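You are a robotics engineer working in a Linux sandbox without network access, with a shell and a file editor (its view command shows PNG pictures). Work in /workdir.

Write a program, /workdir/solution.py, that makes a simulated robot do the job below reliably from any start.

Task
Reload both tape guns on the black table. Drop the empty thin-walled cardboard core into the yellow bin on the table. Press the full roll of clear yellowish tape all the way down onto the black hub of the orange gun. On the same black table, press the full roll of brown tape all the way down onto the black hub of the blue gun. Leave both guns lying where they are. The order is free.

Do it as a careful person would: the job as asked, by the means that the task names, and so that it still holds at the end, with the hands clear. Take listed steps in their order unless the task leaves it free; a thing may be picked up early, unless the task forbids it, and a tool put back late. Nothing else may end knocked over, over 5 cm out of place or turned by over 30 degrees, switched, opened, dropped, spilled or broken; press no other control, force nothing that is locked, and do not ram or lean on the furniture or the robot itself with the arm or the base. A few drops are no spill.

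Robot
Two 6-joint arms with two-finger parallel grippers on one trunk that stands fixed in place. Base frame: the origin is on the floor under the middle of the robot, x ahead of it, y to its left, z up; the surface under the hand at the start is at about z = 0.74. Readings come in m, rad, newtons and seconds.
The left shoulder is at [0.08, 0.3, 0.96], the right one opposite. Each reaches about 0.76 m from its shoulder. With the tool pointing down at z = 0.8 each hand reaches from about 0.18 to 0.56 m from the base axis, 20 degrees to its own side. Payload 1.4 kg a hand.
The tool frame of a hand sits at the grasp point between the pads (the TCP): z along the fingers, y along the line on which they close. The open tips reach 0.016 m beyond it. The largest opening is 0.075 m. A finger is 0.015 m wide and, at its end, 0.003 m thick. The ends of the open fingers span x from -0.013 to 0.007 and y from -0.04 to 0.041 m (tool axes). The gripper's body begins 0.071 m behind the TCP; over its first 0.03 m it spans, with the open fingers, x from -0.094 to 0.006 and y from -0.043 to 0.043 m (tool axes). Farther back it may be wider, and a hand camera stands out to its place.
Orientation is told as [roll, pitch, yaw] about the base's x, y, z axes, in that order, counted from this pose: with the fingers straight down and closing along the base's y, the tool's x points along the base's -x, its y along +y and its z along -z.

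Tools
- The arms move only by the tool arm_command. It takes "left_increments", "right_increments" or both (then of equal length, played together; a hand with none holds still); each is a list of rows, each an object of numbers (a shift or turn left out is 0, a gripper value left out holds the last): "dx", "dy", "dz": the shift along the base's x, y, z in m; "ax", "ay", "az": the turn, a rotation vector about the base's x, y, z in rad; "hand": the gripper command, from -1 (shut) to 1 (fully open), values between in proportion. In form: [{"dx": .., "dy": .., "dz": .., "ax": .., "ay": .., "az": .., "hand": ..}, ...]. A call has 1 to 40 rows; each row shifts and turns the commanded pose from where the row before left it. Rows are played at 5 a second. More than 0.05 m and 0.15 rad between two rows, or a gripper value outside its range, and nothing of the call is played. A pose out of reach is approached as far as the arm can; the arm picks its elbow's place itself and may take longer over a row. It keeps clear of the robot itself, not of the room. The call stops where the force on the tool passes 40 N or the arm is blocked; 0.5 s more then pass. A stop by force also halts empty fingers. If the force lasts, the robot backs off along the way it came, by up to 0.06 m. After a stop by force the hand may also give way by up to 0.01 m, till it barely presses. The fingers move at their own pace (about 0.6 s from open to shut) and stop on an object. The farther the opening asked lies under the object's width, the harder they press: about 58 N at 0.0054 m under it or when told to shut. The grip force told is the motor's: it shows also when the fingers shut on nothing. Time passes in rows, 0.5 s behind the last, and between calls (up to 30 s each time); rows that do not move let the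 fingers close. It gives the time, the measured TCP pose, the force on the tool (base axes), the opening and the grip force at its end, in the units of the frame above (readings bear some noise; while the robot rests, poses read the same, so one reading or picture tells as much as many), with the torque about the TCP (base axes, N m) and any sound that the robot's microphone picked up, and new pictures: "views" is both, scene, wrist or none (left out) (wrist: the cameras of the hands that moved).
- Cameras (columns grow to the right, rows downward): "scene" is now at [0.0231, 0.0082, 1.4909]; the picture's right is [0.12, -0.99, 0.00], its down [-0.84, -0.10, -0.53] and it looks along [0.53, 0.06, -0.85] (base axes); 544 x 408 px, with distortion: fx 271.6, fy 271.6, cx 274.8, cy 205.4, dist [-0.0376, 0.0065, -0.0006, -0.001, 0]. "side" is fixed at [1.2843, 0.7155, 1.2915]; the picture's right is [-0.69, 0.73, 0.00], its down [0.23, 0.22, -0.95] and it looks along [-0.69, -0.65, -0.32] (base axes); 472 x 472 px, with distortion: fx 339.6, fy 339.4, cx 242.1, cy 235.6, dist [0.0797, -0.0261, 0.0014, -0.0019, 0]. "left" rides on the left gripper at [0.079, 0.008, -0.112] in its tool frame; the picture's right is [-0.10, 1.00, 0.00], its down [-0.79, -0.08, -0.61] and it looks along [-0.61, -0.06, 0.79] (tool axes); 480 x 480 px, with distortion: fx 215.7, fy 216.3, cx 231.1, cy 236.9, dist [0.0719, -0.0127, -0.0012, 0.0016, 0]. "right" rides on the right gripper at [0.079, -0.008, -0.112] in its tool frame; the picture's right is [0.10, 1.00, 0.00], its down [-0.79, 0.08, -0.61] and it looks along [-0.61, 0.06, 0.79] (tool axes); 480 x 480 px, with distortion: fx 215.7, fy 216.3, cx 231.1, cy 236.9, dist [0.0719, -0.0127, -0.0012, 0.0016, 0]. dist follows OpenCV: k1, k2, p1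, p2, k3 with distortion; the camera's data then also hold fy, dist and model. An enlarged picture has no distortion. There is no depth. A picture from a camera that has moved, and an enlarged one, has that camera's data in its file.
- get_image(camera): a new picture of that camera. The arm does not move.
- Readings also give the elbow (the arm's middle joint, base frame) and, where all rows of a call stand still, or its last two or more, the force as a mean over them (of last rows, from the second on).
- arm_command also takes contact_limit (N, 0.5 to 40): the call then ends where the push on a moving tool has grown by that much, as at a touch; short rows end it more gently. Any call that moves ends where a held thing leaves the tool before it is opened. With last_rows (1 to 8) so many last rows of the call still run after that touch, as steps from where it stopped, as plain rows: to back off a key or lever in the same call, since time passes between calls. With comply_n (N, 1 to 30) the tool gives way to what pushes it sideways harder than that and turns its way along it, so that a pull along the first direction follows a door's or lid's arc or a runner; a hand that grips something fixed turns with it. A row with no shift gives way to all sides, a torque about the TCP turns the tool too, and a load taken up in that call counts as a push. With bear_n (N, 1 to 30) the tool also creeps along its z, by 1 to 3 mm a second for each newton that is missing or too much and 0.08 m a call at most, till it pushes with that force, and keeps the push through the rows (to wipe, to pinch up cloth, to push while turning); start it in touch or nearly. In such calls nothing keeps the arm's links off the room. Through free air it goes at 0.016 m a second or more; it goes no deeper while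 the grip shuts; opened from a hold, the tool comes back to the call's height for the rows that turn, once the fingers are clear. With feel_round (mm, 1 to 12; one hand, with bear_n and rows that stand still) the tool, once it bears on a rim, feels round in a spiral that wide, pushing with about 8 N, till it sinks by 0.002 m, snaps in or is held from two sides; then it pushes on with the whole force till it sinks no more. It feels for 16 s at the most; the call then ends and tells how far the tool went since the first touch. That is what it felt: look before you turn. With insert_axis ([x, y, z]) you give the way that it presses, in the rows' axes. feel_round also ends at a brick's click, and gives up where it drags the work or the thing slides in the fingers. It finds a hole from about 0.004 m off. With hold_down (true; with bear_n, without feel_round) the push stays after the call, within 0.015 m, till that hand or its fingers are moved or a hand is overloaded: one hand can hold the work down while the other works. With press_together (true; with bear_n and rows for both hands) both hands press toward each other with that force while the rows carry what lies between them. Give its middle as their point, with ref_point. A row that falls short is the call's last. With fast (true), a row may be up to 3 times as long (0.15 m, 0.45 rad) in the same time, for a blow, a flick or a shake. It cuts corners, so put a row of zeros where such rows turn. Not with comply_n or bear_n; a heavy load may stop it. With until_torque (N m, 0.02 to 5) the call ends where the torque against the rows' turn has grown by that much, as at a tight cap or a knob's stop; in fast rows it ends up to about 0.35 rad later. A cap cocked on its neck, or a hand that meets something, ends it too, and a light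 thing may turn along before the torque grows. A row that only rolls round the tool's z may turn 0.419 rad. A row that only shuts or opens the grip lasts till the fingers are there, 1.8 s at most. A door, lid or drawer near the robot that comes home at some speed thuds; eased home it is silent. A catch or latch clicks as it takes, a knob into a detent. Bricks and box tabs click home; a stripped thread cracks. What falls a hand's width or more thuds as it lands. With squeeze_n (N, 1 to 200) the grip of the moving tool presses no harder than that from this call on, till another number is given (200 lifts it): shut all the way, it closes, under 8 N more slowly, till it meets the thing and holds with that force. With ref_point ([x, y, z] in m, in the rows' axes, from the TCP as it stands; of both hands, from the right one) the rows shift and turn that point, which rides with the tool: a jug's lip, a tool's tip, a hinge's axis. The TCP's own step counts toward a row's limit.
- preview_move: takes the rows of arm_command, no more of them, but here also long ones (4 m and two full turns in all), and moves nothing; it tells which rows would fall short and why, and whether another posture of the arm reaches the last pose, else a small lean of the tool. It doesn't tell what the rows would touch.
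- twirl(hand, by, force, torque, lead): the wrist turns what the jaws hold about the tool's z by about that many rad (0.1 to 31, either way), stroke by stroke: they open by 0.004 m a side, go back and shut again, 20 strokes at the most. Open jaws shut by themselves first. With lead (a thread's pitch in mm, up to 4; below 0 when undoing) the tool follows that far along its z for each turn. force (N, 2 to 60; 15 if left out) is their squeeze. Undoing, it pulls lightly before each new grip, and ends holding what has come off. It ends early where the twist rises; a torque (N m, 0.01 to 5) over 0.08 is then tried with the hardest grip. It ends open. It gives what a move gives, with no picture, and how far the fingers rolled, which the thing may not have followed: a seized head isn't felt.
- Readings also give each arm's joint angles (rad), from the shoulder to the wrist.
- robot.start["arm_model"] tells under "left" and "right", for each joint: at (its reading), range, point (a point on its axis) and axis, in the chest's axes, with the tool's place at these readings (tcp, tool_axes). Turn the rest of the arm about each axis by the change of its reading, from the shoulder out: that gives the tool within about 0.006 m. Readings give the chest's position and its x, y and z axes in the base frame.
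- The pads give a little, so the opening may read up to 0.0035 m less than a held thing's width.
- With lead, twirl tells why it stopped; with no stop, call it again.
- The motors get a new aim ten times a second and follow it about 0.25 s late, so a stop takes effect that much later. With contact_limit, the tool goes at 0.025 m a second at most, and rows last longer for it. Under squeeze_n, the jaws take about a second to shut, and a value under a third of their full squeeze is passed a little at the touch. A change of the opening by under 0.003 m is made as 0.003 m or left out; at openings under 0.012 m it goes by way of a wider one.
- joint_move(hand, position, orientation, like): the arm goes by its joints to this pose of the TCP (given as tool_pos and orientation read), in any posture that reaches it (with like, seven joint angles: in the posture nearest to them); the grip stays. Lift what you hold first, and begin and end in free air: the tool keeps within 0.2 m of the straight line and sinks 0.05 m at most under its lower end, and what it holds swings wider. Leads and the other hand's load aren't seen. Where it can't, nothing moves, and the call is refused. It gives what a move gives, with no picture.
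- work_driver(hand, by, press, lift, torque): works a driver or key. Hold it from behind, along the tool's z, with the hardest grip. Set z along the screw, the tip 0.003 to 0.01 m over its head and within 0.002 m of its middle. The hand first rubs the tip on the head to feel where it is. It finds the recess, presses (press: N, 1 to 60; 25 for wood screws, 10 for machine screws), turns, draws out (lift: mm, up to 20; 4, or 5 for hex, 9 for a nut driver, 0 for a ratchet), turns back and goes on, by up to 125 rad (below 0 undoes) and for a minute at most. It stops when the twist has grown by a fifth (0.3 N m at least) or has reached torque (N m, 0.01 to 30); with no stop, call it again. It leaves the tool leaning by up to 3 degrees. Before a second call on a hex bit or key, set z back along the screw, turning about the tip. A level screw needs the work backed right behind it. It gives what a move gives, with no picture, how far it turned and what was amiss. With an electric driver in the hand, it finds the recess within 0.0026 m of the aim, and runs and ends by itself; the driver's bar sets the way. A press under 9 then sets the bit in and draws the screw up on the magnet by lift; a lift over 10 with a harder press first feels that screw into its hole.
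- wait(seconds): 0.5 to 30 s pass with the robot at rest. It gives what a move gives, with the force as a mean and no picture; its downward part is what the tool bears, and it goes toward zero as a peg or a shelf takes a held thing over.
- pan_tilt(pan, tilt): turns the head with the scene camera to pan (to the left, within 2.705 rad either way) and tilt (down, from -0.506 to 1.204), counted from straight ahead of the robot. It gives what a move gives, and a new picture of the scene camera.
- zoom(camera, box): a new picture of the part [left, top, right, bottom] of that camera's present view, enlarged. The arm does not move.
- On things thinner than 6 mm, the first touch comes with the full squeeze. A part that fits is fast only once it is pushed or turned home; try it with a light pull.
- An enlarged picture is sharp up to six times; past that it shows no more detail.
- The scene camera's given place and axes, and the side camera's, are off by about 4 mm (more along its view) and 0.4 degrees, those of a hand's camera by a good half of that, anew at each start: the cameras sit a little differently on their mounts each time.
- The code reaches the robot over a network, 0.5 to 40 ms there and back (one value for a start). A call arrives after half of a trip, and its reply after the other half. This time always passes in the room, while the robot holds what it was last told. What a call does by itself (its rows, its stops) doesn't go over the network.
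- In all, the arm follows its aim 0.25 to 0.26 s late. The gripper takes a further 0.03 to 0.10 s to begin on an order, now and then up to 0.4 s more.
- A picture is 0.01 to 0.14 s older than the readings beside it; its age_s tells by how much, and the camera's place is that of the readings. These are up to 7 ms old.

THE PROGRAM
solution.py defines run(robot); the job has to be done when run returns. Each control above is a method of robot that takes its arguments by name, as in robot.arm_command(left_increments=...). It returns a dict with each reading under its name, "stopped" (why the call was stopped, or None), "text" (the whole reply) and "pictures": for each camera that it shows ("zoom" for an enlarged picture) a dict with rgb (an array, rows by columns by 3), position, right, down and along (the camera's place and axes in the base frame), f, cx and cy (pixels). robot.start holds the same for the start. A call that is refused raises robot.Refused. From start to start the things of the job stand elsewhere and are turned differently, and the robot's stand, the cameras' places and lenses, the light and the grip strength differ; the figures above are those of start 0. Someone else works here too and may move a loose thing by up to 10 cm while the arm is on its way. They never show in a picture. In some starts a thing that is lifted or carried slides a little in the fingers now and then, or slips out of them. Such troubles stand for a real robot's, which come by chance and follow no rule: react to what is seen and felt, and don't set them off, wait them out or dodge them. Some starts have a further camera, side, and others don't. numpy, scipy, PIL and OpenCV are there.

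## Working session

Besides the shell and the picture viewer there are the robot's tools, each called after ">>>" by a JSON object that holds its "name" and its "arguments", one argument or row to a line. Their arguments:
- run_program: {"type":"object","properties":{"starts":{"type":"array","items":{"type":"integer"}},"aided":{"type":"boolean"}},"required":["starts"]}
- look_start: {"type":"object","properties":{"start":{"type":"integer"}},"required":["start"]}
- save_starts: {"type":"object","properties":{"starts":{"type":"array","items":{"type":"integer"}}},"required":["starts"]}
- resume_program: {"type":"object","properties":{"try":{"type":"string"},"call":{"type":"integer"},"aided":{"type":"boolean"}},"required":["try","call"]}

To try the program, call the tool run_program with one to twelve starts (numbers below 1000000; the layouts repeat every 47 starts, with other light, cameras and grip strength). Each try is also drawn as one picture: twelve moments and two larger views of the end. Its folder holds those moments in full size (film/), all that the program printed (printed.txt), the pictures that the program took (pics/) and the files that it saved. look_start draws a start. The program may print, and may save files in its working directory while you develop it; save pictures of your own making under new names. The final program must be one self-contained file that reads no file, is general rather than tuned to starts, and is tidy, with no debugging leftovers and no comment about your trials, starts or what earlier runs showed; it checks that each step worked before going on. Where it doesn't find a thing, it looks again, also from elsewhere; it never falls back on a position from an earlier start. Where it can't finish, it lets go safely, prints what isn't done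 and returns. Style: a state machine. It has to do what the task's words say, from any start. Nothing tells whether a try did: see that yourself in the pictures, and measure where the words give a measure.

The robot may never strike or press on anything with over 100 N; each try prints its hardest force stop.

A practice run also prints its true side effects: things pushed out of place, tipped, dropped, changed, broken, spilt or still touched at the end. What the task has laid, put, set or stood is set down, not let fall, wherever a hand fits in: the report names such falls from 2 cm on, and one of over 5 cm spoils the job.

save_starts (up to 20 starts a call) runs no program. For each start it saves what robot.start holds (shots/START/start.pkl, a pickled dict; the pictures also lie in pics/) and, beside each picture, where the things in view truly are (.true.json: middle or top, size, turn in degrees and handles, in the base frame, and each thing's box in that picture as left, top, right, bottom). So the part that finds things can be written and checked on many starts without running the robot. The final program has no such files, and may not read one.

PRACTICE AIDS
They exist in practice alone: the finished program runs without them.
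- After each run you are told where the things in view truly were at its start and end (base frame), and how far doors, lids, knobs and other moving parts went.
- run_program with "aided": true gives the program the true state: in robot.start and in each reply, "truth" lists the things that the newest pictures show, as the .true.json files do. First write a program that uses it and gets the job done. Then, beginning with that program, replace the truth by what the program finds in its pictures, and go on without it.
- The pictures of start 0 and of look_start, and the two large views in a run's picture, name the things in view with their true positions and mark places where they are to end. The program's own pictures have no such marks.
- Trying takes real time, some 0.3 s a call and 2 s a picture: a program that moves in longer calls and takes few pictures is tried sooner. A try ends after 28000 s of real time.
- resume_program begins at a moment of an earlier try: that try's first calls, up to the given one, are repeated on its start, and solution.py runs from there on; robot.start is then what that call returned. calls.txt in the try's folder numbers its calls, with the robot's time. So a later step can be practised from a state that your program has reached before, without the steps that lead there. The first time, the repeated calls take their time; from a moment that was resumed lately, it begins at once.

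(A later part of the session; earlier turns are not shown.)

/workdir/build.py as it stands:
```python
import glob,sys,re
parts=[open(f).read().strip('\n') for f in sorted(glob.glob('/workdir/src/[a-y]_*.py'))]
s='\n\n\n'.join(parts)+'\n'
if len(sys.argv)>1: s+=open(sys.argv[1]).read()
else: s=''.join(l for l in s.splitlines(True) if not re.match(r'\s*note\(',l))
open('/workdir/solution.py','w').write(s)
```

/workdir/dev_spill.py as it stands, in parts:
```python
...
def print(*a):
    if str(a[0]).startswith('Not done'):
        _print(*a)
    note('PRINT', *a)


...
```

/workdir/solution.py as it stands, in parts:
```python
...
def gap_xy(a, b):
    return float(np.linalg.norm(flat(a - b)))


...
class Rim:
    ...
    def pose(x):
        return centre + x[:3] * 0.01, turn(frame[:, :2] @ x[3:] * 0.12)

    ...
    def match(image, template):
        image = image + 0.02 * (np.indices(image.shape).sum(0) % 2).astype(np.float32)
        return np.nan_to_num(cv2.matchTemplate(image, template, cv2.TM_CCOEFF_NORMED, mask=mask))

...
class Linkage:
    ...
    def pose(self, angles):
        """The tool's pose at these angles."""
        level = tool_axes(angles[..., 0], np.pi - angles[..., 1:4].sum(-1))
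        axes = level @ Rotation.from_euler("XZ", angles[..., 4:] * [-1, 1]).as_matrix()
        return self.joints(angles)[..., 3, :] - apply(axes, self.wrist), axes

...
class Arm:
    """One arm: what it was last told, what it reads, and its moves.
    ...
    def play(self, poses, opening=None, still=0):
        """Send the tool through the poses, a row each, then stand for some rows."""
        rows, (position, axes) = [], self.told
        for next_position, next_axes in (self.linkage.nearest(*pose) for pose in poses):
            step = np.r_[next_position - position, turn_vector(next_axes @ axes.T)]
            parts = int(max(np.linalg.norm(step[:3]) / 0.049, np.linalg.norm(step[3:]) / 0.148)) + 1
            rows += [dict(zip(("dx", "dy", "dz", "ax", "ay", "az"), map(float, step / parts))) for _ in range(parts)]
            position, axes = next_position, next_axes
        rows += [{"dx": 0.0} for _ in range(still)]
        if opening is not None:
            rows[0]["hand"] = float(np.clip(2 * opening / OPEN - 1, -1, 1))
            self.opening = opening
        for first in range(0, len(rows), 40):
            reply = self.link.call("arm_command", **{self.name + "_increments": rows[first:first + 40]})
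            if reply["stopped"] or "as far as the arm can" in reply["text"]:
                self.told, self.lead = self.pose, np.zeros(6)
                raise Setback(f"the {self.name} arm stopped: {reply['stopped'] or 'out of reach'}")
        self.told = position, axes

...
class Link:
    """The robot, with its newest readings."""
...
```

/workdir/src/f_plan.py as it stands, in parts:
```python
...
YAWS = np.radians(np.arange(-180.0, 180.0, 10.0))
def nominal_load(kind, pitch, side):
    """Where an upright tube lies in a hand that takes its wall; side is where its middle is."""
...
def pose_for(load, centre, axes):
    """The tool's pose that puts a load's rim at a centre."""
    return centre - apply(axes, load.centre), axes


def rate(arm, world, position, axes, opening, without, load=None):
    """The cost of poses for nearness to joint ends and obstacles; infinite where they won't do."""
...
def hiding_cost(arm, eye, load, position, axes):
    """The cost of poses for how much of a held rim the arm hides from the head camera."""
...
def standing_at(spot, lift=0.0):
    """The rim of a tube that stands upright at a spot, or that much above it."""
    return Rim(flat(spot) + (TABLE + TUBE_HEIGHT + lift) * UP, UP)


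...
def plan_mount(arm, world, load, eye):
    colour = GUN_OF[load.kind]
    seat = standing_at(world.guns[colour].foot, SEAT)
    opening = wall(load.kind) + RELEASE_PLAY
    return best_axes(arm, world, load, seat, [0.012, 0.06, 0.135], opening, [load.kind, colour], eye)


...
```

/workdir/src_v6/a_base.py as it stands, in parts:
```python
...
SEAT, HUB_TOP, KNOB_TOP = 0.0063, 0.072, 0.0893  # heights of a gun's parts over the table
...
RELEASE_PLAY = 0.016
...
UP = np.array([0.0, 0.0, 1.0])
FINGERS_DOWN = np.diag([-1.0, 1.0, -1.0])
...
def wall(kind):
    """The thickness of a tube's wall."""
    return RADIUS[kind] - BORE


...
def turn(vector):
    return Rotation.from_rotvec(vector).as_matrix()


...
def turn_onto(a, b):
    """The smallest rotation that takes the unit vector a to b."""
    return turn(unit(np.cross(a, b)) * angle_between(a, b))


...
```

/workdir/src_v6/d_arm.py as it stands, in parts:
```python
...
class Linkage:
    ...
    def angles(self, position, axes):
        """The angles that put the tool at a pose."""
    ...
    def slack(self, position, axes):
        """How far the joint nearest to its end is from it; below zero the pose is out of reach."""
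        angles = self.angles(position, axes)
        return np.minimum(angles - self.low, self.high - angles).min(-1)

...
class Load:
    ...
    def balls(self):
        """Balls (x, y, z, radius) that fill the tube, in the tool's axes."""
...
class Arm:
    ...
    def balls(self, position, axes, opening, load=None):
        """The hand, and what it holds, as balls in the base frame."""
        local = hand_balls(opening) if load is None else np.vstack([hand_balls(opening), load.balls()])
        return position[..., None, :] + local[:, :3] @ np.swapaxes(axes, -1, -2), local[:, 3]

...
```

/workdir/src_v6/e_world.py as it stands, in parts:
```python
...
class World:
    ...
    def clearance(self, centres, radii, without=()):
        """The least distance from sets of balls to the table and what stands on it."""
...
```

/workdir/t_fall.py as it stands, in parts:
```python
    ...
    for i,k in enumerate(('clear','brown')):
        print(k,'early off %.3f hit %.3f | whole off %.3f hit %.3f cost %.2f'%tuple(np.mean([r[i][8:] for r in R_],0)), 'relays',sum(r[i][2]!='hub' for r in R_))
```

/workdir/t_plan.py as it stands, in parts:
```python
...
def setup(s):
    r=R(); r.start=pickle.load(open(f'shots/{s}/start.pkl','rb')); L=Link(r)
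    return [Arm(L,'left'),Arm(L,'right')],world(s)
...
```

```bash
cd /workdir; python3 build.py >/dev/null; python3 t_plan.py $(seq 0 46) 2>&1 | cut -c1-200; sed -n 255,360p runs/024_start9129/log.txt | cut -c1-220
```

```text
 0 | core r p35 s+1 c3.6  pitch80 sink0.04 | clear r p25 s+1 c0.9  pr0.1 | brown l p20 s-1 c0.4  pr0.0
 1 | core r p40 s+1 c2.2  pitch50 sink0.12 | clear r p25 s+1 c0.4  pr0.1 | brown l p25 s-1 c0.5  pr0.1
 2 | core r p40 s+1 c2.9  pitch70 sink0.08 | clear r p25 s+1 c0.4  pr0.0 | brown l p25 s-1 c0.2  pr0.0
 3 | core r p35 s+1 c2.1  pitch60 sink0.06 | clear r p25 s+1 c1.0  pr0.1 | brown l p20 s-1 c0.5  pr0.0
 4 | core r p40 s+1 c4.0  pitch80 sink0.04 | clear r p30 s+1 c0.9  pr0.0 | brown l p25 s-1 c0.3  pr0.1
 5 | core r p35 s+1 c3.6  pitch80 sink0.04 | clear r p25 s+1 c0.3  pr0.0 | brown l p25 s-1 c0.2  pr0.0
 6 | core r p40 s+1 c2.2  pitch60 sink0.08 | clear r p25 s+1 c0.4  pr0.0 | brown l p25 s-1 c0.3  pr0.1
 7 | core r p35 s+1 c1.5  pitch40 sink0.08 | clear r p25 s+1 c0.3  pr0.0 | brown l p25 s-1 c0.3  pr0.1
 8 | core r p40 s+1 c2.5  pitch70 sink0.06 | clear r p25 s+1 c0.5  pr0.1 | brown l p25 s-1 c0.3  pr0.1
 9 | core r p35 s+1 c2.8  pitch50 sink0.10 | clear r p25 s+1 c0.4  pr0.0 | brown l p20 s-1 c0.3  pr0.1
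10 | core r p35 s+1 c2.6  pitch70 sink0.06 | clear r p25 s+1 c0.5  pr0.1 | brown l p25 s-1 c0.3  pr0.1
11 | core r p35 s+1 c2.1  pitch50 sink0.10 | clear r p20 s-1 c0.7  pr0.0 | brown l p40 s-1 c1.5 [0.59 0.06 0.77] pr1.2
12 | core r p40 s+1 c2.8  pitch60 sink0.10 | clear r p25 s+1 c0.3  pr0.0 | brown l p25 s-1 c0.3  pr0.1
13 | core r p40 s+1 c3.0  pitch70 sink0.04 | clear r p25 s+1 c0.6  pr0.1 | brown l p20 s-1 c0.3  pr0.1
14 | core r p40 s+1 c2.2  pitch50 sink0.12 | clear r p20 s-1 c0.5  pr0.0 | brown r p55 s+1 c4.1  pr1.2
15 | core r p35 s+1 c2.8  pitch70 sink0.06 | clear r p25 s+1 c0.5  pr0.1 | brown l p25 s-1 c0.3  pr0.1
16 | core r p40 s+1 c2.6  pitch60 sink0.08 | clear r p25 s+1 c0.2  pr0.0 | brown l p25 s-1 c0.2  pr0.1
17 | core r p40 s+1 c3.3  pitch70 sink0.08 | clear r p25 s+1 c0.4  pr0.0 | brown l p25 s-1 c0.5  pr0.0
18 | core r p35 s+1 c3.6  pitch70 sink0.04 | clear r p25 s+1 c0.4  pr0.0 | brown l p25 s-1 c0.3  pr0.1
19 | core r p40 s+1 c3.4  pitch70 sink0.08 | clear r p25 s+1 c0.3  pr0.0 | brown l p20 s-1 c0.6  pr0.1
20 | core r p35 s+1 c2.4  pitch70 sink0.06 | clear r p25 s+1 c0.9  pr0.1 | brown l p25 s-1 c0.2  pr0.0
21 | core r p35 s+1 c2.3  pitch60 sink0.06 | clear r p25 s+1 c0.9  pr0.1 | brown l p25 s-1 c0.5  pr0.0
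22 | core r p35 s+1 c3.9  pitch80 sink0.06 | clear r p25 s+1 c0.3  pr0.0 | brown l p20 s-1 c0.3  pr0.0
23 | core r p35 s+1 c3.2  pitch80 sink0.06 | clear r p25 s+1 c0.3  pr0.0 | brown l p25 s-1 c0.2  pr0.0
24 | core r p35 s+1 c3.0  pitch60 sink0.10 | clear r p25 s+1 c0.5  pr0.1 | brown l p20 s-1 c0.3  pr0.1
25 | core r p35 s+1 c3.5  pitch70 sink0.04 | clear r p25 s+1 c0.3  pr0.0 | brown l p25 s-1 c0.3  pr0.1
26 | core r p35 s+1 c1.8  pitch50 sink0.12 | clear r p20 s+1 c0.3  pr0.0 | brown l p25 s-1 c0.3  pr0.1
27 | core r p35 s+1 c2.4  pitch60 sink0.06 | clear r p25 s+1 c0.2  pr0.0 | brown l p25 s-1 c0.3  pr0.1
28 | core r p35 s+1 c2.5  pitch70 sink0.06 | clear r p25 s+1 c0.3  pr0.0 | brown l p25 s-1 c0.3  pr0.1
29 | core r p35 s+1 c3.8  pitch80 sink0.06 | clear r p25 s+1 c0.3  pr0.0 | brown l p25 s-1 c0.2  pr0.0
30 | core r p35 s+1 c3.1  pitch60 sink0.08 | clear r p25 s+1 c0.3  pr0.0 | brown l p25 s-1 c0.2  pr0.0
31 | core r p35 s+1 c3.5  pitch70 sink0.04 | clear r p25 s+1 c0.5  pr0.1 | brown l p25 s-1 c0.3  pr0.1
32 | core r p35 s+1 c1.9  pitch50 sink0.08 | clear r p25 s+1 c0.3  pr0.0 | brown l p25 s-1 c0.3  pr0.1
33 | core r p35 s+1 c2.2  pitch60 sink0.06 | clear r p25 s+1 c0.4  pr0.1 | brown l p25 s-1 c0.3  pr0.1
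34 | core r p40 s+1 c3.1  pitch60 sink0.10 | clear r p25 s+1 c0.4  pr0.1 | brown l p25 s-1 c0.3  pr0.1
35 | core r p40 s+1 c2.6  pitch70 sink0.06 | clear r p25 s+1 c0.9  pr0.1 | brown l p25 s-1 c0.1  pr0.0
36 | core r p35 s+1 c2.0  pitch60 sink0.06 | clear r p25 s+1 c0.3  pr0.0 | brown l p25 s-1 c0.4  pr0.1
37 | core r p35 s+1 c3.2  pitch70 sink0.04 | clear r p25 s+1 c0.9  pr0.1 | brown l p25 s-1 c0.3  pr0.0
38 | core r p35 s+1 c2.7  pitch60 sink0.04 | clear r p25 s+1 c1.0  pr0.1 | brown l p25 s-1 c0.2  pr0.0
39 | core r p40 s+1 c2.3  pitch50 sink0.10 | clear r p25 s+1 c0.2  pr0.0 | brown l p25 s-1 c0.3  pr0.1
40 | core r p35 s+1 c3.4  pitch70 sink0.06 | clear r p25 s+1 c0.4  pr0.0 | brown l p25 s-1 c0.2  pr0.0
41 | core r p35 s+1 c3.8  pitch80 sink0.04 | clear r p25 s+1 c1.0  pr0.1 | brown l p25 s-1 c0.1  pr0.0
42 | core r p35 s+1 c2.7  pitch60 sink0.04 | clear r p25 s+1 c0.5  pr0.1 | brown l p25 s-1 c0.3  pr0.1
43 | core r p35 s+1 c3.1  pitch70 sink0.04 | clear r p25 s+1 c0.3  pr0.0 | brown l p25 s-1 c0.2  pr0.0
44 | core r p35 s+1 c1.7  pitch40 sink0.08 | clear r p25 s+1 c0.3  pr0.0 | brown l p25 s-1 c0.4  pr0.1
45 | core r p40 s+1 c3.0  pitch60 sink0.08 | clear r p25 s+1 c0.4  pr0.0 | brown l p25 s-1 c0.5  pr0.1
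46 | core r p35 s+1 c2.4  pitch60 sink0.06 | clear r p25 s+1 c0.4  pr0.0 | brown l p30 s-1 c0.5  pr0.3
      # 129 arm_command l n3 t176.1 pos[0.6008, 0.0478, 0.811] gap 0.0212 F[-7.8, 2.6, 1.0]
      # 130 arm_command l n3 t177.3 pos[0.6008, 0.0474, 0.8106] gap 0.0212 F[-6.5, 2.6, 3.5]
      # 131 arm_command l n3 t178.4 pos[0.6013, 0.0462, 0.8102] gap 0.0212 F[5.1, -1.7, 4.9]
      #    TRUE brown [0.627, 0.088, 0.778] t2 yNone
      # 132 arm_command l n4 t179.8 pos[0.6021, 0.0476, 0.8094] gap 0.0212 F[-1.9, 1.1, 6.5]
      #    TRUE brown [0.628, 0.088, 0.778] t2 yNone
      # 133 arm_command l n4 t181.1 pos[0.6024, 0.0466, 0.8115] gap 0.0212 F[3.5, -1.3, -0.4]
      #    TRUE brown [0.628, 0.088, 0.777] t1 yNone
      # 134 arm_command l n4 t183.1 pos[0.6024, 0.0465, 0.8114] gap 0.0432 F[-0.5, 0.2, -0.8]
      #    TRUE brown [0.628, 0.089, 0.776] t0 yNone
      # 135 arm_command l n2 t184.0 pos[0.6001, 0.0491, 0.8117] gap 0.0432 F[6.3, -3.0, -1.6]
      # 136 arm_command l n3 t185.2 pos[0.5987, 0.0477, 0.8274] gap 0.0432 F[-0.1, -0.1, -2.4]
      # 137 arm_command l n4 t186.5 pos[0.607, 0.0448, 0.8719] gap 0.0432 F[-0.5, 1.2, -2.5]
      # cpu 0.122
      # ===== SURVEY brown
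      # way 126.965 low 0.0 z 0.883 0.973 0.976 0.975 0.975
      # 138 arm_command l n35 t194.1 pos[0.0949, 0.5608, 0.9742] gap 0.0432 F[1.1, 3.5, 1.1]
      # 139 pan_tilt {'pan': 0.0, 'tilt': 0.95}
      # 140 zoom scene
      # 141 zoom scene
      # 142 zoom scene
      # 143 zoom scene
      # 144 zoom scene
      # world {'core': ([556.2, -721.1, 816.7], np.float64(0.3)), 'brown': ([629.5, 89.4, 811.7], np.float64(0.0)), 'clear': ([475.3, -229.5, 819.0], np.float64(0.1))} {'orange': [475.5, -230.0], 'blue': [697.0, -98.0]} 
      # cpu 2.602
      # ===== CHOOSE brown
      # 145 pan_tilt {'pan': -0.1396868914357927, 'tilt': 0.95}
      # 146 zoom scene
      # errand brown right pitch 60 side 1 yaw 30 cost 4.11 hub None
      # cpu 0.68
      # ===== APPROACH brown
      # way 89.6 low 0.0 z 0.976 0.976 0.976 0.963 0.888
      # 147 arm_command r n37 t207.8 pos[0.6509, 0.0509, 0.8988] gap 0.0439 F[-0.1, -0.2, 2.1]
      # 148 get_image right
      # bias [-2.1 -0.3 -5.1] [-1.2  0.2 -0. ] 0.619
      # 149 arm_command r n6 t209.8 pos[0.647, 0.0471, 0.8477] gap 0.0439 F[0.3, -0.4, 0.8]
      # 150 get_image right
      # bias [-0.7  0.5  0.1] [-1.   0.2 -0. ] 0.614
      # 151 arm_command r n5 t211.8 pos[0.6467, 0.0475, 0.8076] gap 0.0439 F[-2.4, -2.2, 1.6]
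      # miss [0.1 0.4 0.2] [ -0.9  -2.5 -10.7 -17.1   7.8  -0.7]
      # cpu 0.74
      # ===== GRASP brown
      # 152 arm_command r n4 t213.4 pos[0.6471, 0.0492, 0.809] gap 0.0214 F[1.2, 0.2, 2.6]
      #    TRUE brown [0.622, 0.087, 0.776] t0 yNone
      # 153 arm_command r n2 t214.3 pos[0.6472, 0.0493, 0.8095] gap 0.0214 F[0.0, -0.5, -1.8]
      # 154 arm_command r n3 t215.5 pos[0.6421, 0.0465, 0.8108] gap 0.0209 F[5.2, 1.8, -2.7]
      #    TRUE brown [0.619, 0.085, 0.776] t0 yNone
      # 155 arm_command r n5 t217.1 pos[0.6329, 0.0381, 0.821] gap 0.0205 F[-0.6, -1.2, -6.9]
      #    TRUE brown [0.608, 0.078, 0.783] t2 yNone
      # cpu 0.018
      # ===== ALIGN brown
      # way 58.244 low 0.034 z 0.886 0.976 0.976 0.968 0.953
      # 156 arm_command r n16 t220.9 pos[0.7029, -0.1443, 0.9136] gap 0.0191 F[4.3, 1.1, -2.5]
      #    TRUE brown [0.681, -0.1, 0.878] t3 yNone
      # 157 get_image scene
      # new paint blue 0 78
      # 158 zoom scene
      # align [-12.2   0.6 101.4] [-1.6 -2.7] 0.835
      # 159 arm_command r n4 t222.5 pos[0.7011, -0.1463, 0.9283] gap 0.0191 F[-9.7, -2.3, -5.6]
      #    TRUE brown [0.679, -0.106, 0.891] t1 yNone
      # 160 zoom scene
      # align [-15.8  -6.9 114.9] [ 0.  -0.5] 0.843
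      # 161 arm_command r n5 t224.5 pos[0.7052, -0.1404, 0.9244] gap 0.0191 F[-8.1, -2.3, -3.6]
      #    TRUE brown [0.683, -0.101, 0.887] t1 yNone
      # 162 zoom scene
      #    TRUE brown [0.683, -0.101, 0.887] t0 yNone
      # align [-11.4  -1.6 111. ] [-0.6 -0.1] 0.83
      # 163 arm_command r n5 t226.4 pos[0.7082, -0.1388, 0.9114] gap 0.0191 F[0.3, -0.3, -1.9]
      #    TRUE brown [0.686, -0.099, 0.874] t1 yNone
      # 164 zoom scene
      # align [-7.8 -0.1 97.5] [-0.6 -0.1] 0.834
      # 165 arm_command r n4 t228.1 pos[0.7094, -0.1387, 0.9024] gap 0.0191 F[-1.1, -0.8, -1.4]
      #    TRUE brown [0.687, -0.099, 0.865] t0 yNone
      # 166 zoom scene
      # align [-7.   0.1 88.8] [-0.3  0. ] 0.83
      # 167 arm_command r n4 t229.8 pos[0.7083, -0.1387, 0.8959] gap 0.0191 F[-1.0, -0.8, -2.7]
      #    TRUE brown [0.686, -0.099, 0.859] t0 yNone
      # 168 zoom scene
      # align [-8.6  0.1 82.5] [0.2 0.1] 0.83
      # 169 arm_command r n4 t231.6 pos[0.7093, -0.1385, 0.8942] gap 0.0191 F[-6.3, 0.2, -3.3]
      #    TRUE brown [0.686, -0.099, 0.857] t0 yNone
      # 170 zoom scene
      # align [-7.8  0.2 80.5] [0.2 0.1] 0.83
      # 171 arm_command r n5 t233.5 pos[0.7061, -0.1396, 0.8915] gap 0.0191 F[-2.1, -1.2, -6.1]
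      #    TRUE brown [0.683, -0.1, 0.854] t1 yNone
      # 172 zoom scene
      # align [-12.2  -0.5  77.2] [0.9 0.2] 0.857
      # 173 arm_command r n4 t235.2 pos[0.7109, -0.1382, 0.8958] gap 0.0191 F[1.3, -0.2, -3.0]
      #    TRUE brown [0.689, -0.098, 0.858] t1 yNone
      # 174 zoom scene
      # align [-5.7  0.8 82.4] [-0.6  0. ] 0.807
      # 175 arm_command r n4 t236.8 pos[0.7105, -0.1394, 0.8959] gap 0.0191 F[-6.8, -1.5, -4.2]
      #    TRUE brown [0.688, -0.099, 0.859] t0 yNone
      # 176 zoom scene
      # align [-6.6  0.5 82.3] [-0.2  0.1] 0.843
      # 177 arm_command r n4 t238.4 pos[0.7105, -0.1391, 0.8962] gap 0.0191 F[0.4, -0.8, -3.7]
      # 178 zoom scene
      # align [-6.7  0.6 82.3] [-0.1  0.1] 0.839
      # 179 arm_command r n4 t240.0 pos[0.7096, -0.1406, 0.8946] gap 0.0191 F[3.9, 1.0, -3.3]
      #    TRUE brown [0.687, -0.099, 0.857] t0 yNone
      # SETBACK the roll can't be lined up with the hub
      # PRINT Setback in ALIGN: the roll can't be lined up with the hub.
      # ===== RECOVER brown
      # 180 arm_command r n2 t240.9 pos[0.7065, -0.1416, 0.8918] gap 0.0191 F[1.0, -0.4, -4.3]
      #    TRUE brown [0.683, -0.099, 0.854] t1 yNone
      # 181 arm_command r n2 t241.9 pos[0.7057, -0.1413, 0.9062] gap 0.0191 F[11.0, 2.0, -2.3]
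```

```bash
cd /workdir; cat > t_far.py <<'E'
from t_plan import *
for s in (11,14):
    arms,w=setup(s)
    print('layout',s,'blue',w.guns['blue'].foot,np.degrees(w.guns['blue'].heading),'brown',w.tubes['brown'].centre)
    for arm in arms:
        L=arm.linkage
        if s==11: print(arm.name,'base',L.base,'upper',L.upper,'fore',L.fore,'link',L.link,'wrist',L.wrist,'low',L.low,'high',L.high)
        seat=standing_at(w.guns['blue'].foot,SEAT)
        for pitch in range(40,81,5):
            for side in (1,-1):
                load=nominal_load('brown',np.radians(pitch),side)
                straight = turn_onto(FINGERS_DOWN @ load.normal, UP) @ FINGERS_DOWN
                ways = turn(np.multiply.outer(YAWS, UP)) @ straight
                H=[0.012,0.06,0.135,0.18]
                centres=seat.centre+np.multiply.outer(H,UP)
                p,Q=pose_for(load,centres,np.repeat(ways[:,None],len(H),1))
                ang=L.angles(p,Q); sl=L.slack(p,Q)
                el=ang[...,2]
                margin=(L.upper+L.fore)-np.sqrt(L.upper**2+L.fore**2+2*L.upper*L.fore*np.cos(np.maximum(el,0)))
                c=rate(arm,w,p,Q,wall('brown')+RELEASE_PLAY,['brown','blue'])
                cl=w.clearance(*arm.balls(p,Q,wall('brown')+RELEASE_PLAY),['brown','blue'])
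                ok=np.isfinite(c[:,:3]).all(1)
                if ok.any():
                    i=np.argmax(np.where(ok,margin[:,:3].min(1),-1))
                    cost,ax=plan_mount(arm,w,load,np.array([0.023,0,1.49]))
                    j=np.argmin([np.linalg.norm(x-ax) for x in ways])
                    print(arm.name,pitch,side,'best yaw',round(np.degrees(YAWS[i])),'margin',(margin[i]*1000).round(),'slack',sl[i].round(2),'clear',round(cl[i].min()*1000),'lean/roll',np.degrees(ang[i,1,4:]).round(),'| chosen',round(np.degrees(YAWS[j])),(margin[j]*1000).round(),'cost %.2f'%cost)
E
python3 t_far.py
```

```text
layout 11 blue [ 0.693 -0.099  0.74 ] -45.0 brown [0.672 0.178 0.812]
left base [0.06 0.3  0.96] upper 0.2639913256150664 fore 0.25228335260179174 link 0.07403347817572532 wrist [-0.044  0.    -0.166] low [-3.019 -1.536  0.25  -1.296 -1.536 -2.059] high [2.583 2.06  2.814 1.776 1.536 2.06 ]
left 75 1 best yaw -50 margin [18. 18.  8.  0.] slack [ 0.28  0.28  0.1  -0.27] clear 17 lean/roll [-17.   5.] | chosen -50 [18. 18.  8.  0.] cost 6.45
left 75 -1 best yaw -20 margin [18. 17.  8.  0.] slack [ 0.28  0.27  0.1  -0.28] clear 17 lean/roll [11. -3.] | chosen -20 [18. 17.  8.  0.] cost 2.50
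left 80 1 best yaw -50 margin [25. 27. 19. 10.] slack [0.38 0.39 0.3  0.14] clear 7 lean/roll [-18.   3.] | chosen -60 [21. 22. 15.  5.] cost 4.57
left 80 -1 best yaw -20 margin [25. 26. 19. 10.] slack [0.37 0.39 0.3  0.14] clear 7 lean/roll [11. -2.] | chosen -30 [19. 21. 14.  4.] cost 2.48
right base [ 0.06 -0.3   0.96] upper 0.2639942991808725 fore 0.2522583001607678 link 0.07391017077668431 wrist [-0.044  0.    -0.166] low [-2.583 -1.536  0.25  -1.296 -1.536 -2.059] high [3.02  2.059 2.814 1.776 1.536 2.06 ]
right 55 1 best yaw 0 margin [52. 45. 25.  8.] slack [0.66 0.59 0.37 0.09] clear 16 lean/roll [-14.  10.] | chosen 10 [49. 42. 22.  5.] cost 2.08
right 55 -1 best yaw 40 margin [52. 45. 24.  7.] slack [0.66 0.59 0.36 0.08] clear 14 lean/roll [ 18. -13.] | chosen 50 [47. 39. 18.  1.] cost 6.06
right 60 1 best yaw 0 margin [68. 62. 43. 26.] slack [0.79 0.74 0.57 0.39] clear 15 lean/roll [-15.   9.] | chosen 30 [42. 36. 18.  3.] cost 2.02
right 60 -1 best yaw 30 margin [67. 61. 42. 26.] slack [0.78 0.73 0.57 0.39] clear 30 lean/roll [ 9. -5.] | chosen 60 [48. 41. 22.  5.] cost 5.32
right 65 1 best yaw 0 margin [81. 77. 60. 44.] slack [0.89 0.86 0.72 0.59] clear 14 lean/roll [-16.   8.] | chosen 30 [55. 51. 35. 20.] cost 2.18
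right 65 -1 best yaw 30 margin [81. 76. 60. 44.] slack [0.88 0.85 0.72 0.58] clear 30 lean/roll [10. -5.] | chosen 70 [38. 32. 14.  0.] cost 3.89
right 70 1 best yaw 0 margin [93. 90. 76. 61.] slack [0.97 0.95 0.85 0.73] clear 13 lean/roll [-17.   6.] | chosen 30 [67. 64. 51. 37.] cost 2.44
right 70 -1 best yaw 30 margin [92. 90. 75. 61.] slack [0.96 0.95 0.84 0.73] clear 29 lean/roll [10. -4.] | chosen 70 [48. 44. 28. 14.] cost 4.11
right 75 1 best yaw 0 margin [102. 101.  90.  77.] slack [0.87 0.98 0.95 0.85] clear 11 lean/roll [-17.   5.] | chosen 0 [102. 101.  90.  77.] cost 2.88
right 75 -1 best yaw 30 margin [101. 101.  89.  76.] slack [0.86 0.98 0.95 0.85] clear 17 lean/roll [11. -3.] | chosen -10 [44. 43. 32. 20.] cost 3.68
right 80 1 best yaw 0 margin [108. 110. 102.  90.] slack [0.71 0.82 1.03 0.95] clear 7 lean/roll [-18.   3.] | chosen 0 [108. 110. 102.  90.] cost 3.35
right 80 -1 best yaw 30 margin [108. 110. 101.  90.] slack [0.7  0.81 1.02 0.95] clear 7 lean/roll [11. -2.] | chosen -20 [24. 25. 17.  7.] cost 3.62
layout 14 blue [ 0.693 -0.099  0.74 ] -45.0 brown [0.639 0.024 0.812]
left 75 1 best yaw -50 margin [18. 18.  8.  0.] slack [ 0.28  0.28  0.1  -0.27] clear 17 lean/roll [-17.   5.] | chosen -50 [18. 18.  8.  0.] cost 6.46
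left 75 -1 best yaw -20 margin [18. 17.  8.  0.] slack [ 0.27  0.27  0.09 -0.28] clear 17 lean/roll [11. -3.] | chosen -20 [18. 17.  8.  0.] cost 2.51
left 80 1 best yaw -50 margin [25. 26. 19. 10.] slack [0.37 0.39 0.3  0.14] clear 7 lean/roll [-18.   3.] | chosen -60 [20. 22. 15.  5.] cost 4.57
left 80 -1 best yaw -20 margin [25. 26. 19.  9.] slack [0.37 0.39 0.29 0.13] clear 7 lean/roll [11. -2.] | chosen -30 [19. 20. 13.  4.] cost 2.49
right 55 1 best yaw 0 margin [52. 45. 25.  8.] slack [0.66 0.59 0.37 0.09] clear 16 lean/roll [-14.  10.] | chosen 10 [49. 42. 22.  5.] cost 2.08
right 55 -1 best yaw 40 margin [52. 45. 24.  7.] slack [0.65 0.59 0.36 0.08] clear 14 lean/roll [ 18. -13.] | chosen 50 [46. 39. 18.  1.] cost 6.06
right 60 1 best yaw 0 margin [68. 62. 43. 26.] slack [0.79 0.74 0.57 0.39] clear 15 lean/roll [-15.   9.] | chosen 30 [42. 36. 18.  3.] cost 2.02
right 60 -1 best yaw 30 margin [67. 61. 42. 26.] slack [0.78 0.73 0.57 0.39] clear 30 lean/roll [ 9. -5.] | chosen 60 [48. 41. 21.  5.] cost 5.32
right 65 1 best yaw 0 margin [81. 77. 60. 44.] slack [0.89 0.86 0.72 0.59] clear 14 lean/roll [-16.   8.] | chosen 30 [55. 51. 35. 20.] cost 2.18
right 65 -1 best yaw 30 margin [80. 76. 60. 44.] slack [0.88 0.85 0.72 0.58] clear 30 lean/roll [10. -5.] | chosen 70 [38. 32. 14.  0.] cost 3.89
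right 70 1 best yaw 0 margin [93. 90. 76. 61.] slack [0.97 0.95 0.85 0.73] clear 13 lean/roll [-17.   6.] | chosen 30 [67. 64. 51. 37.] cost 2.44
right 70 -1 best yaw 30 margin [92. 90. 75. 61.] slack [0.96 0.95 0.84 0.73] clear 29 lean/roll [10. -4.] | chosen 70 [48. 44. 28. 13.] cost 4.11
right 75 1 best yaw 0 margin [102. 101.  90.  77.] slack [0.87 0.98 0.95 0.85] clear 11 lean/roll [-17.   5.] | chosen 0 [102. 101.  90.  77.] cost 2.88
right 75 -1 best yaw 30 margin [101. 101.  89.  76.] slack [0.86 0.98 0.95 0.85] clear 17 lean/roll [11. -3.] | chosen -10 [44. 43. 32. 20.] cost 3.68
right 80 1 best yaw 0 margin [108. 110. 102.  90.] slack [0.71 0.82 1.03 0.95] clear 7 lean/roll [-18.   3.] | chosen 0 [108. 110. 102.  90.] cost 3.35
right 80 -1 best yaw 30 margin [108. 110. 101.  90.] slack [0.7  0.81 1.02 0.95] clear 7 lean/roll [11. -2.] | chosen -20 [24. 25. 17.  7.] cost 3.62
```

```bash
cd /workdir; cat t_lag.py; cat t_told.py; ls runs | wc -l; ls runs/*/log.pkl | wc -l; ls runs/*/log.pkl | sed 's/_start.*//' | sort | uniq -c
```

```text
from solution import *
import pickle,sys
from builtins import print
np.set_printoptions(suppress=True,linewidth=220,precision=1)
class R: pass
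run=sys.argv[1]; s=int(run.split('start')[1])%47
r=R(); r.start=pickle.load(open(f'shots/{s}/start.pkl','rb')); L=Link(r)
arms={n:Arm(L,n) for n in ('left','right')}
LOG=pickle.load(open(f'runs/{run}/log.pkl','rb'))
prev={n:a.linkage.angles(*a.pose) for n,a in arms.items()}
for i,(name,k,rep) in enumerate(LOG):
    if name!='arm_command' or 'left_tool_pos' not in rep: continue
    L.reply=rep
    for n,a in arms.items():
        if n+'_increments' in k:
            p,Q=a.told; q0=a.linkage.angles(p,Q)
            for row in k[n+'_increments']:
                p=p+[row.get(c,0) for c in ('dx','dy','dz')]; Q=turn([row.get(c,0) for c in ('ax','ay','az')])@Q
            a.told=p,Q; q=a.linkage.angles(p,Q); m=a.linkage.angles(*a.pose)
            f=lambda v:' '.join('%6.1f'%x for x in np.clip(v*1000,-999,999))
            print('%3d %s dcmd[%s] dact[%s] act-cmd[%s] gap %.3f'%(i+1,n[0],f(q-q0),f(m-prev[n]),f(m-q),a.gap))
            prev[n]=m
from solution import *
import pickle,sys
from builtins import print
np.set_printoptions(suppress=True,linewidth=220,precision=0)
class R: pass
for run in sys.argv[1:]:
    s=int(run.split('start')[1])%47
    r=R(); r.start=pickle.load(open(f'shots/{s}/start.pkl','rb')); L=Link(r); arms={n:Arm(L,n) for n in ('left','right')}
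    LOG=pickle.load(open(f'runs/{run}/log.pkl','rb')); rows=[]
    for i,(name,k,rep) in enumerate(LOG):
        if name!='arm_command': continue
        n='left' if 'left_increments' in k else 'right'; a=arms[n]
        g0=a.gap; L.reply=rep; p,Q=a.told
        for row in k[n+'_increments']:
            p=p+[row.get(c,0) for c in ('dx','dy','dz')]; Q=turn([row.get(c,0) for c in ('ax','ay','az')])@Q
        a.told=p,Q
        if rep['stopped']: a.told=a.pose
        rel=g0<0.022 and g0>0.015 and a.gap>0.025
        rows.append((rel,'%s %d %s %s %s F%s %s'%(run,i+1,n[0],(a.pose[0]-p)*1000,turn_vector(a.pose[1]@Q.T)*1000,rep[n+'_wrist_force'],[rep[x] for x in rep if 'reach' in x] or '')))
    for j,(rel,t) in enumerate(rows):
        if rel:
            for r_,t_ in rows[j-1:j+3]: print('*' if r_ else ' ',t_[:170])
136
84
      1 runs/005
      1 runs/006
      1 runs/007
     12 runs/008
      1 runs/009
      1 runs/010
      8 runs/011
      6 runs/012
      5 runs/013
     10 runs/014
     12 runs/015
      8 runs/016
      8 runs/017
      6 runs/018
      4 runs/024
```

```bash
cd /workdir; cat >> t_far.py <<'E'

print()
arms,w=setup(11); arm=arms[1]; L=arm.linkage
seat=standing_at(w.guns['blue'].foot,SEAT)
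for pitch in (50,55,60):
  for side in (1,-1):
    load=nominal_load('brown',np.radians(pitch),side)
    straight = turn_onto(FINGERS_DOWN @ load.normal, UP) @ FINGERS_DOWN
    for yaw in range(-30,81,10):
        Q=turn(np.radians(yaw)*UP)@straight
        H=[0.012,0.06,0.135,0.18]
        p,Qs=pose_for(load,seat.centre+np.multiply.outer(H,UP),np.repeat(Q[None],4,0))
        el=L.angles(p,Qs)[...,2]
        margin=(L.upper+L.fore)-np.sqrt(L.upper**2+L.fore**2+2*L.upper*L.fore*np.cos(np.maximum(el,0)))
        c=rate(arm,w,p,Qs,wall('brown')+RELEASE_PLAY,['brown','blue'])
        if margin[1]>0.01: print(pitch,side,yaw,(margin*1000).round(),'rate',c.round(2),'hide',hiding_cost(arm,np.array([0.023,0,1.49]),load,p,Qs).round(2))
E
python3 t_far.py | sed -n '/^$/,$p'
```

```text
50 1 -20 [26. 17.  0.  0.] rate [1.82 0.75  inf  inf] hide [2.5 2.  1.5 2. ]
50 1 -10 [34. 25.  3.  0.] rate [1.59 0.57  inf  inf] hide [1.  1.  0.  0.5]
50 1 0 [36. 27.  6.  0.] rate [1.32 0.51  inf  inf] hide [0. 0. 0. 0.]
50 1 10 [32. 24.  3.  0.] rate [1.64 0.45  inf  inf] hide [0. 0. 0. 0.]
50 1 20 [23. 15.  0.  0.] rate [1.86 0.73  inf  inf] hide [0. 0. 0. 0.]
50 -1 20 [28. 20.  0.  0.] rate [0.46 0.44  inf  inf] hide [5.  4.5 5.5 5.5]
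50 -1 30 [34. 26.  5.  0.] rate [0.49 0.48  inf  inf] hide [5.5 5.  4.  4.5]
50 -1 40 [35. 27.  5.  0.] rate [1.26 0.54  inf  inf] hide [5.  5.5 4.5 4. ]
50 -1 50 [31. 22.  0.  0.] rate [2.07 0.6   inf  inf] hide [4.  4.  4.  4.5]
50 -1 60 [20. 12.  0.  0.] rate [1.7  1.16  inf  inf] hide [3.  3.  2.5 3. ]
55 1 -30 [25. 17.  0.  0.] rate [1.65 0.84  inf  inf] hide [6.  6.  4.5 4.5]
55 1 -20 [41. 33. 12.  0.] rate [1.79 0.64 1.07  inf] hide [3.5 3.  2.  2. ]
55 1 -10 [50. 42. 22.  4.] rate [1.58 0.57 0.56  inf] hide [1.5 1.5 1.  0.5]
55 1 0 [52. 45. 25.  8.] rate [1.43 0.51 0.5  1.33] hide [1.  0.5 0.  0. ]
55 1 10 [49. 42. 22.  5.] rate [2.08 0.45 0.44  inf] hide [0. 0. 0. 0.]
55 1 20 [40. 33. 14.  0.] rate [2.34 0.49 0.83  inf] hide [0. 0. 0. 0.]
55 1 30 [27. 20.  0.  0.] rate [1.87 0.57  inf  inf] hide [0. 0. 0. 0.]
55 -1 0 [18. 11.  0.  0.] rate [0.73 1.17  inf  inf] hide [6. 6. 6. 6.]
55 -1 10 [34. 27.  7.  0.] rate [0.55 0.53 1.38  inf] hide [6.  6.  4.5 4.5]
55 -1 20 [45. 38. 18.  1.] rate [0.46 0.44 0.5   inf] hide [6.  6.  4.5 4. ]
55 -1 30 [51. 44. 24.  7.] rate [0.49 0.48 0.47 1.36] hide [6.  5.5 5.  4.5]
55 -1 40 [52. 45. 24.  7.] rate [1.66 0.54 0.53 1.42] hide [5.5 5.  5.  5. ]
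55 -1 50 [47. 39. 18.  1.] rate [2.56 0.6  0.66  inf] hide [3.5 3.5 3.  4. ]
55 -1 60 [34. 27.  6.  0.] rate [2.13 0.67  inf  inf] hide [3.  2.5 2.5 2.5]
60 1 -30 [38. 31. 11.  0.] rate [1.65 0.71 1.24  inf] hide [6. 6. 6. 6.]
60 1 -20 [55. 48. 29. 12.] rate [1.77 0.64 0.63 1.08] hide [3.5 4.  3.5 3. ]
60 1 -10 [65. 58. 39. 23.] rate [1.63 0.57 0.56 0.56] hide [2.  2.  1.5 1.5]
60 1 0 [68. 62. 43. 26.] rate [1.54 0.51 0.5  0.5 ] hide [1.5 1.  0.5 0.5]
60 1 10 [65. 59. 40. 24.] rate [2.27 0.45 0.44 0.44] hide [0. 0. 0. 0.]
60 1 20 [56. 50. 32. 16.] rate [ inf 0.48 0.48 0.68] hide [0. 0. 0. 0.]
60 1 30 [42. 36. 18.  3.] rate [2.02 0.57 0.62  inf] hide [0. 0. 0. 0.]
60 1 40 [23. 18.  0.  0.] rate [2.52 0.77  inf  inf] hide [0. 0. 0. 0.]
60 -1 0 [33. 27.  9.  0.] rate [0.63 0.62 1.3   inf] hide [6. 6. 6. 6.]
60 -1 10 [49. 44. 25. 10.] rate [0.55 0.53 0.52 1.18] hide [6. 6. 6. 6.]
60 -1 20 [61. 55. 37. 21.] rate [0.46 0.44 0.43 0.44] hide [6. 6. 6. 6.]
60 -1 30 [67. 61. 42. 26.] rate [0.49 0.48 0.47 0.47] hide [6. 6. 6. 6.]
60 -1 40 [67. 61. 42. 26.] rate [1.82 0.54 0.53 0.53] hide [4.5 4.5 5.  5.5]
60 -1 50 [61. 55. 35. 19.] rate [ inf 0.6  0.59 0.63] hide [4.  3.  3.  3.5]
60 -1 60 [48. 41. 22.  5.] rate [2.32 0.67 0.66  inf] hide [3.  3.  2.5 2. ]
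60 -1 70 [27. 20.  0.  0.] rate [2.26 0.75  inf  inf] hide [1.5 2.  2.5 2. ]
```

```bash
cd /workdir; cat > t_sag.py <<'E'
from solution import *
import pickle,sys,glob,re
from builtins import print
np.set_printoptions(suppress=True,linewidth=220,precision=0)
class R: pass
out=[]
for f in sorted(glob.glob('runs/01[4-8]*/log.pkl')+glob.glob('runs/024*/log.pkl')):
    run=f.split('/')[1]
    s=int(run.split('start')[1])%47
    r=R(); r.start=pickle.load(open(f'shots/{s}/start.pkl','rb')); L=Link(r); arms={n:Arm(L,n) for n in ('left','right')}
    LOG=pickle.load(open(f,'rb'))
    txt=open(f.replace('.pkl','.txt')).read().split('\n')
    first=[]
    for i,l in enumerate(txt):
        if '===== ALIGN' in l:
            for m in txt[i:i+4]:
                g=re.match(r'\s+# (\d+) arm_command',m)
                if g: first.append(int(g[1])); break
    for i,(name,k,rep) in enumerate(LOG):
        if name!='arm_command': continue
        n='left' if 'left_increments' in k else 'right'; a=arms[n]
        before=(gap_xy(a.pose[0],a.linkage.base), a.told[0][2]-a.pose[0][2])
        L.reply=rep; p,Q=a.told
        for row in k[n+'_increments']:
            p=p+[row.get(c,0) for c in ('dx','dy','dz')]; Q=turn([row.get(c,0) for c in ('ax','ay','az')])@Q
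        a.told=p,Q
        if rep['stopped'] or 'as far as the arm can' in rep['text']: a.told=a.pose
        if i+1 in first: out.append((*before,gap_xy(a.pose[0],a.linkage.base), a.told[0][2]-a.pose[0][2],a.gap))
o=np.array(out); o=o[o[:,4]>0.01]
for c,name in ((0,'after rise'),(2,'after travel')):
    print(name)
    for lo in np.arange(0.2,0.72,0.05):
        m=(o[:,c]>=lo)&(o[:,c]<lo+0.05)
        if m.any(): print(' reach %.2f n%d lag mean %.0f max %.0f'%(lo+0.025,m.sum(),o[m,c+1].mean()*1000,o[m,c+1].max()*1000))
E
python3 t_sag.py
```

```text
after rise
 reach 0.23 n1 lag mean 6 max 6
 reach 0.28 n11 lag mean 12 max 14
 reach 0.33 n10 lag mean 15 max 17
 reach 0.38 n14 lag mean 18 max 21
 reach 0.42 n27 lag mean 22 max 24
 reach 0.47 n18 lag mean 24 max 26
 reach 0.52 n2 lag mean 30 max 34
 reach 0.62 n4 lag mean 50 max 53
 reach 0.67 n1 lag mean 54 max 54
after travel
 reach 0.38 n8 lag mean 9 max 13
 reach 0.42 n24 lag mean 12 max 20
 reach 0.47 n35 lag mean 11 max 24
 reach 0.52 n16 lag mean 14 max 20
 reach 0.62 n2 lag mean 37 max 40
 reach 0.67 n3 lag mean 38 max 43
```

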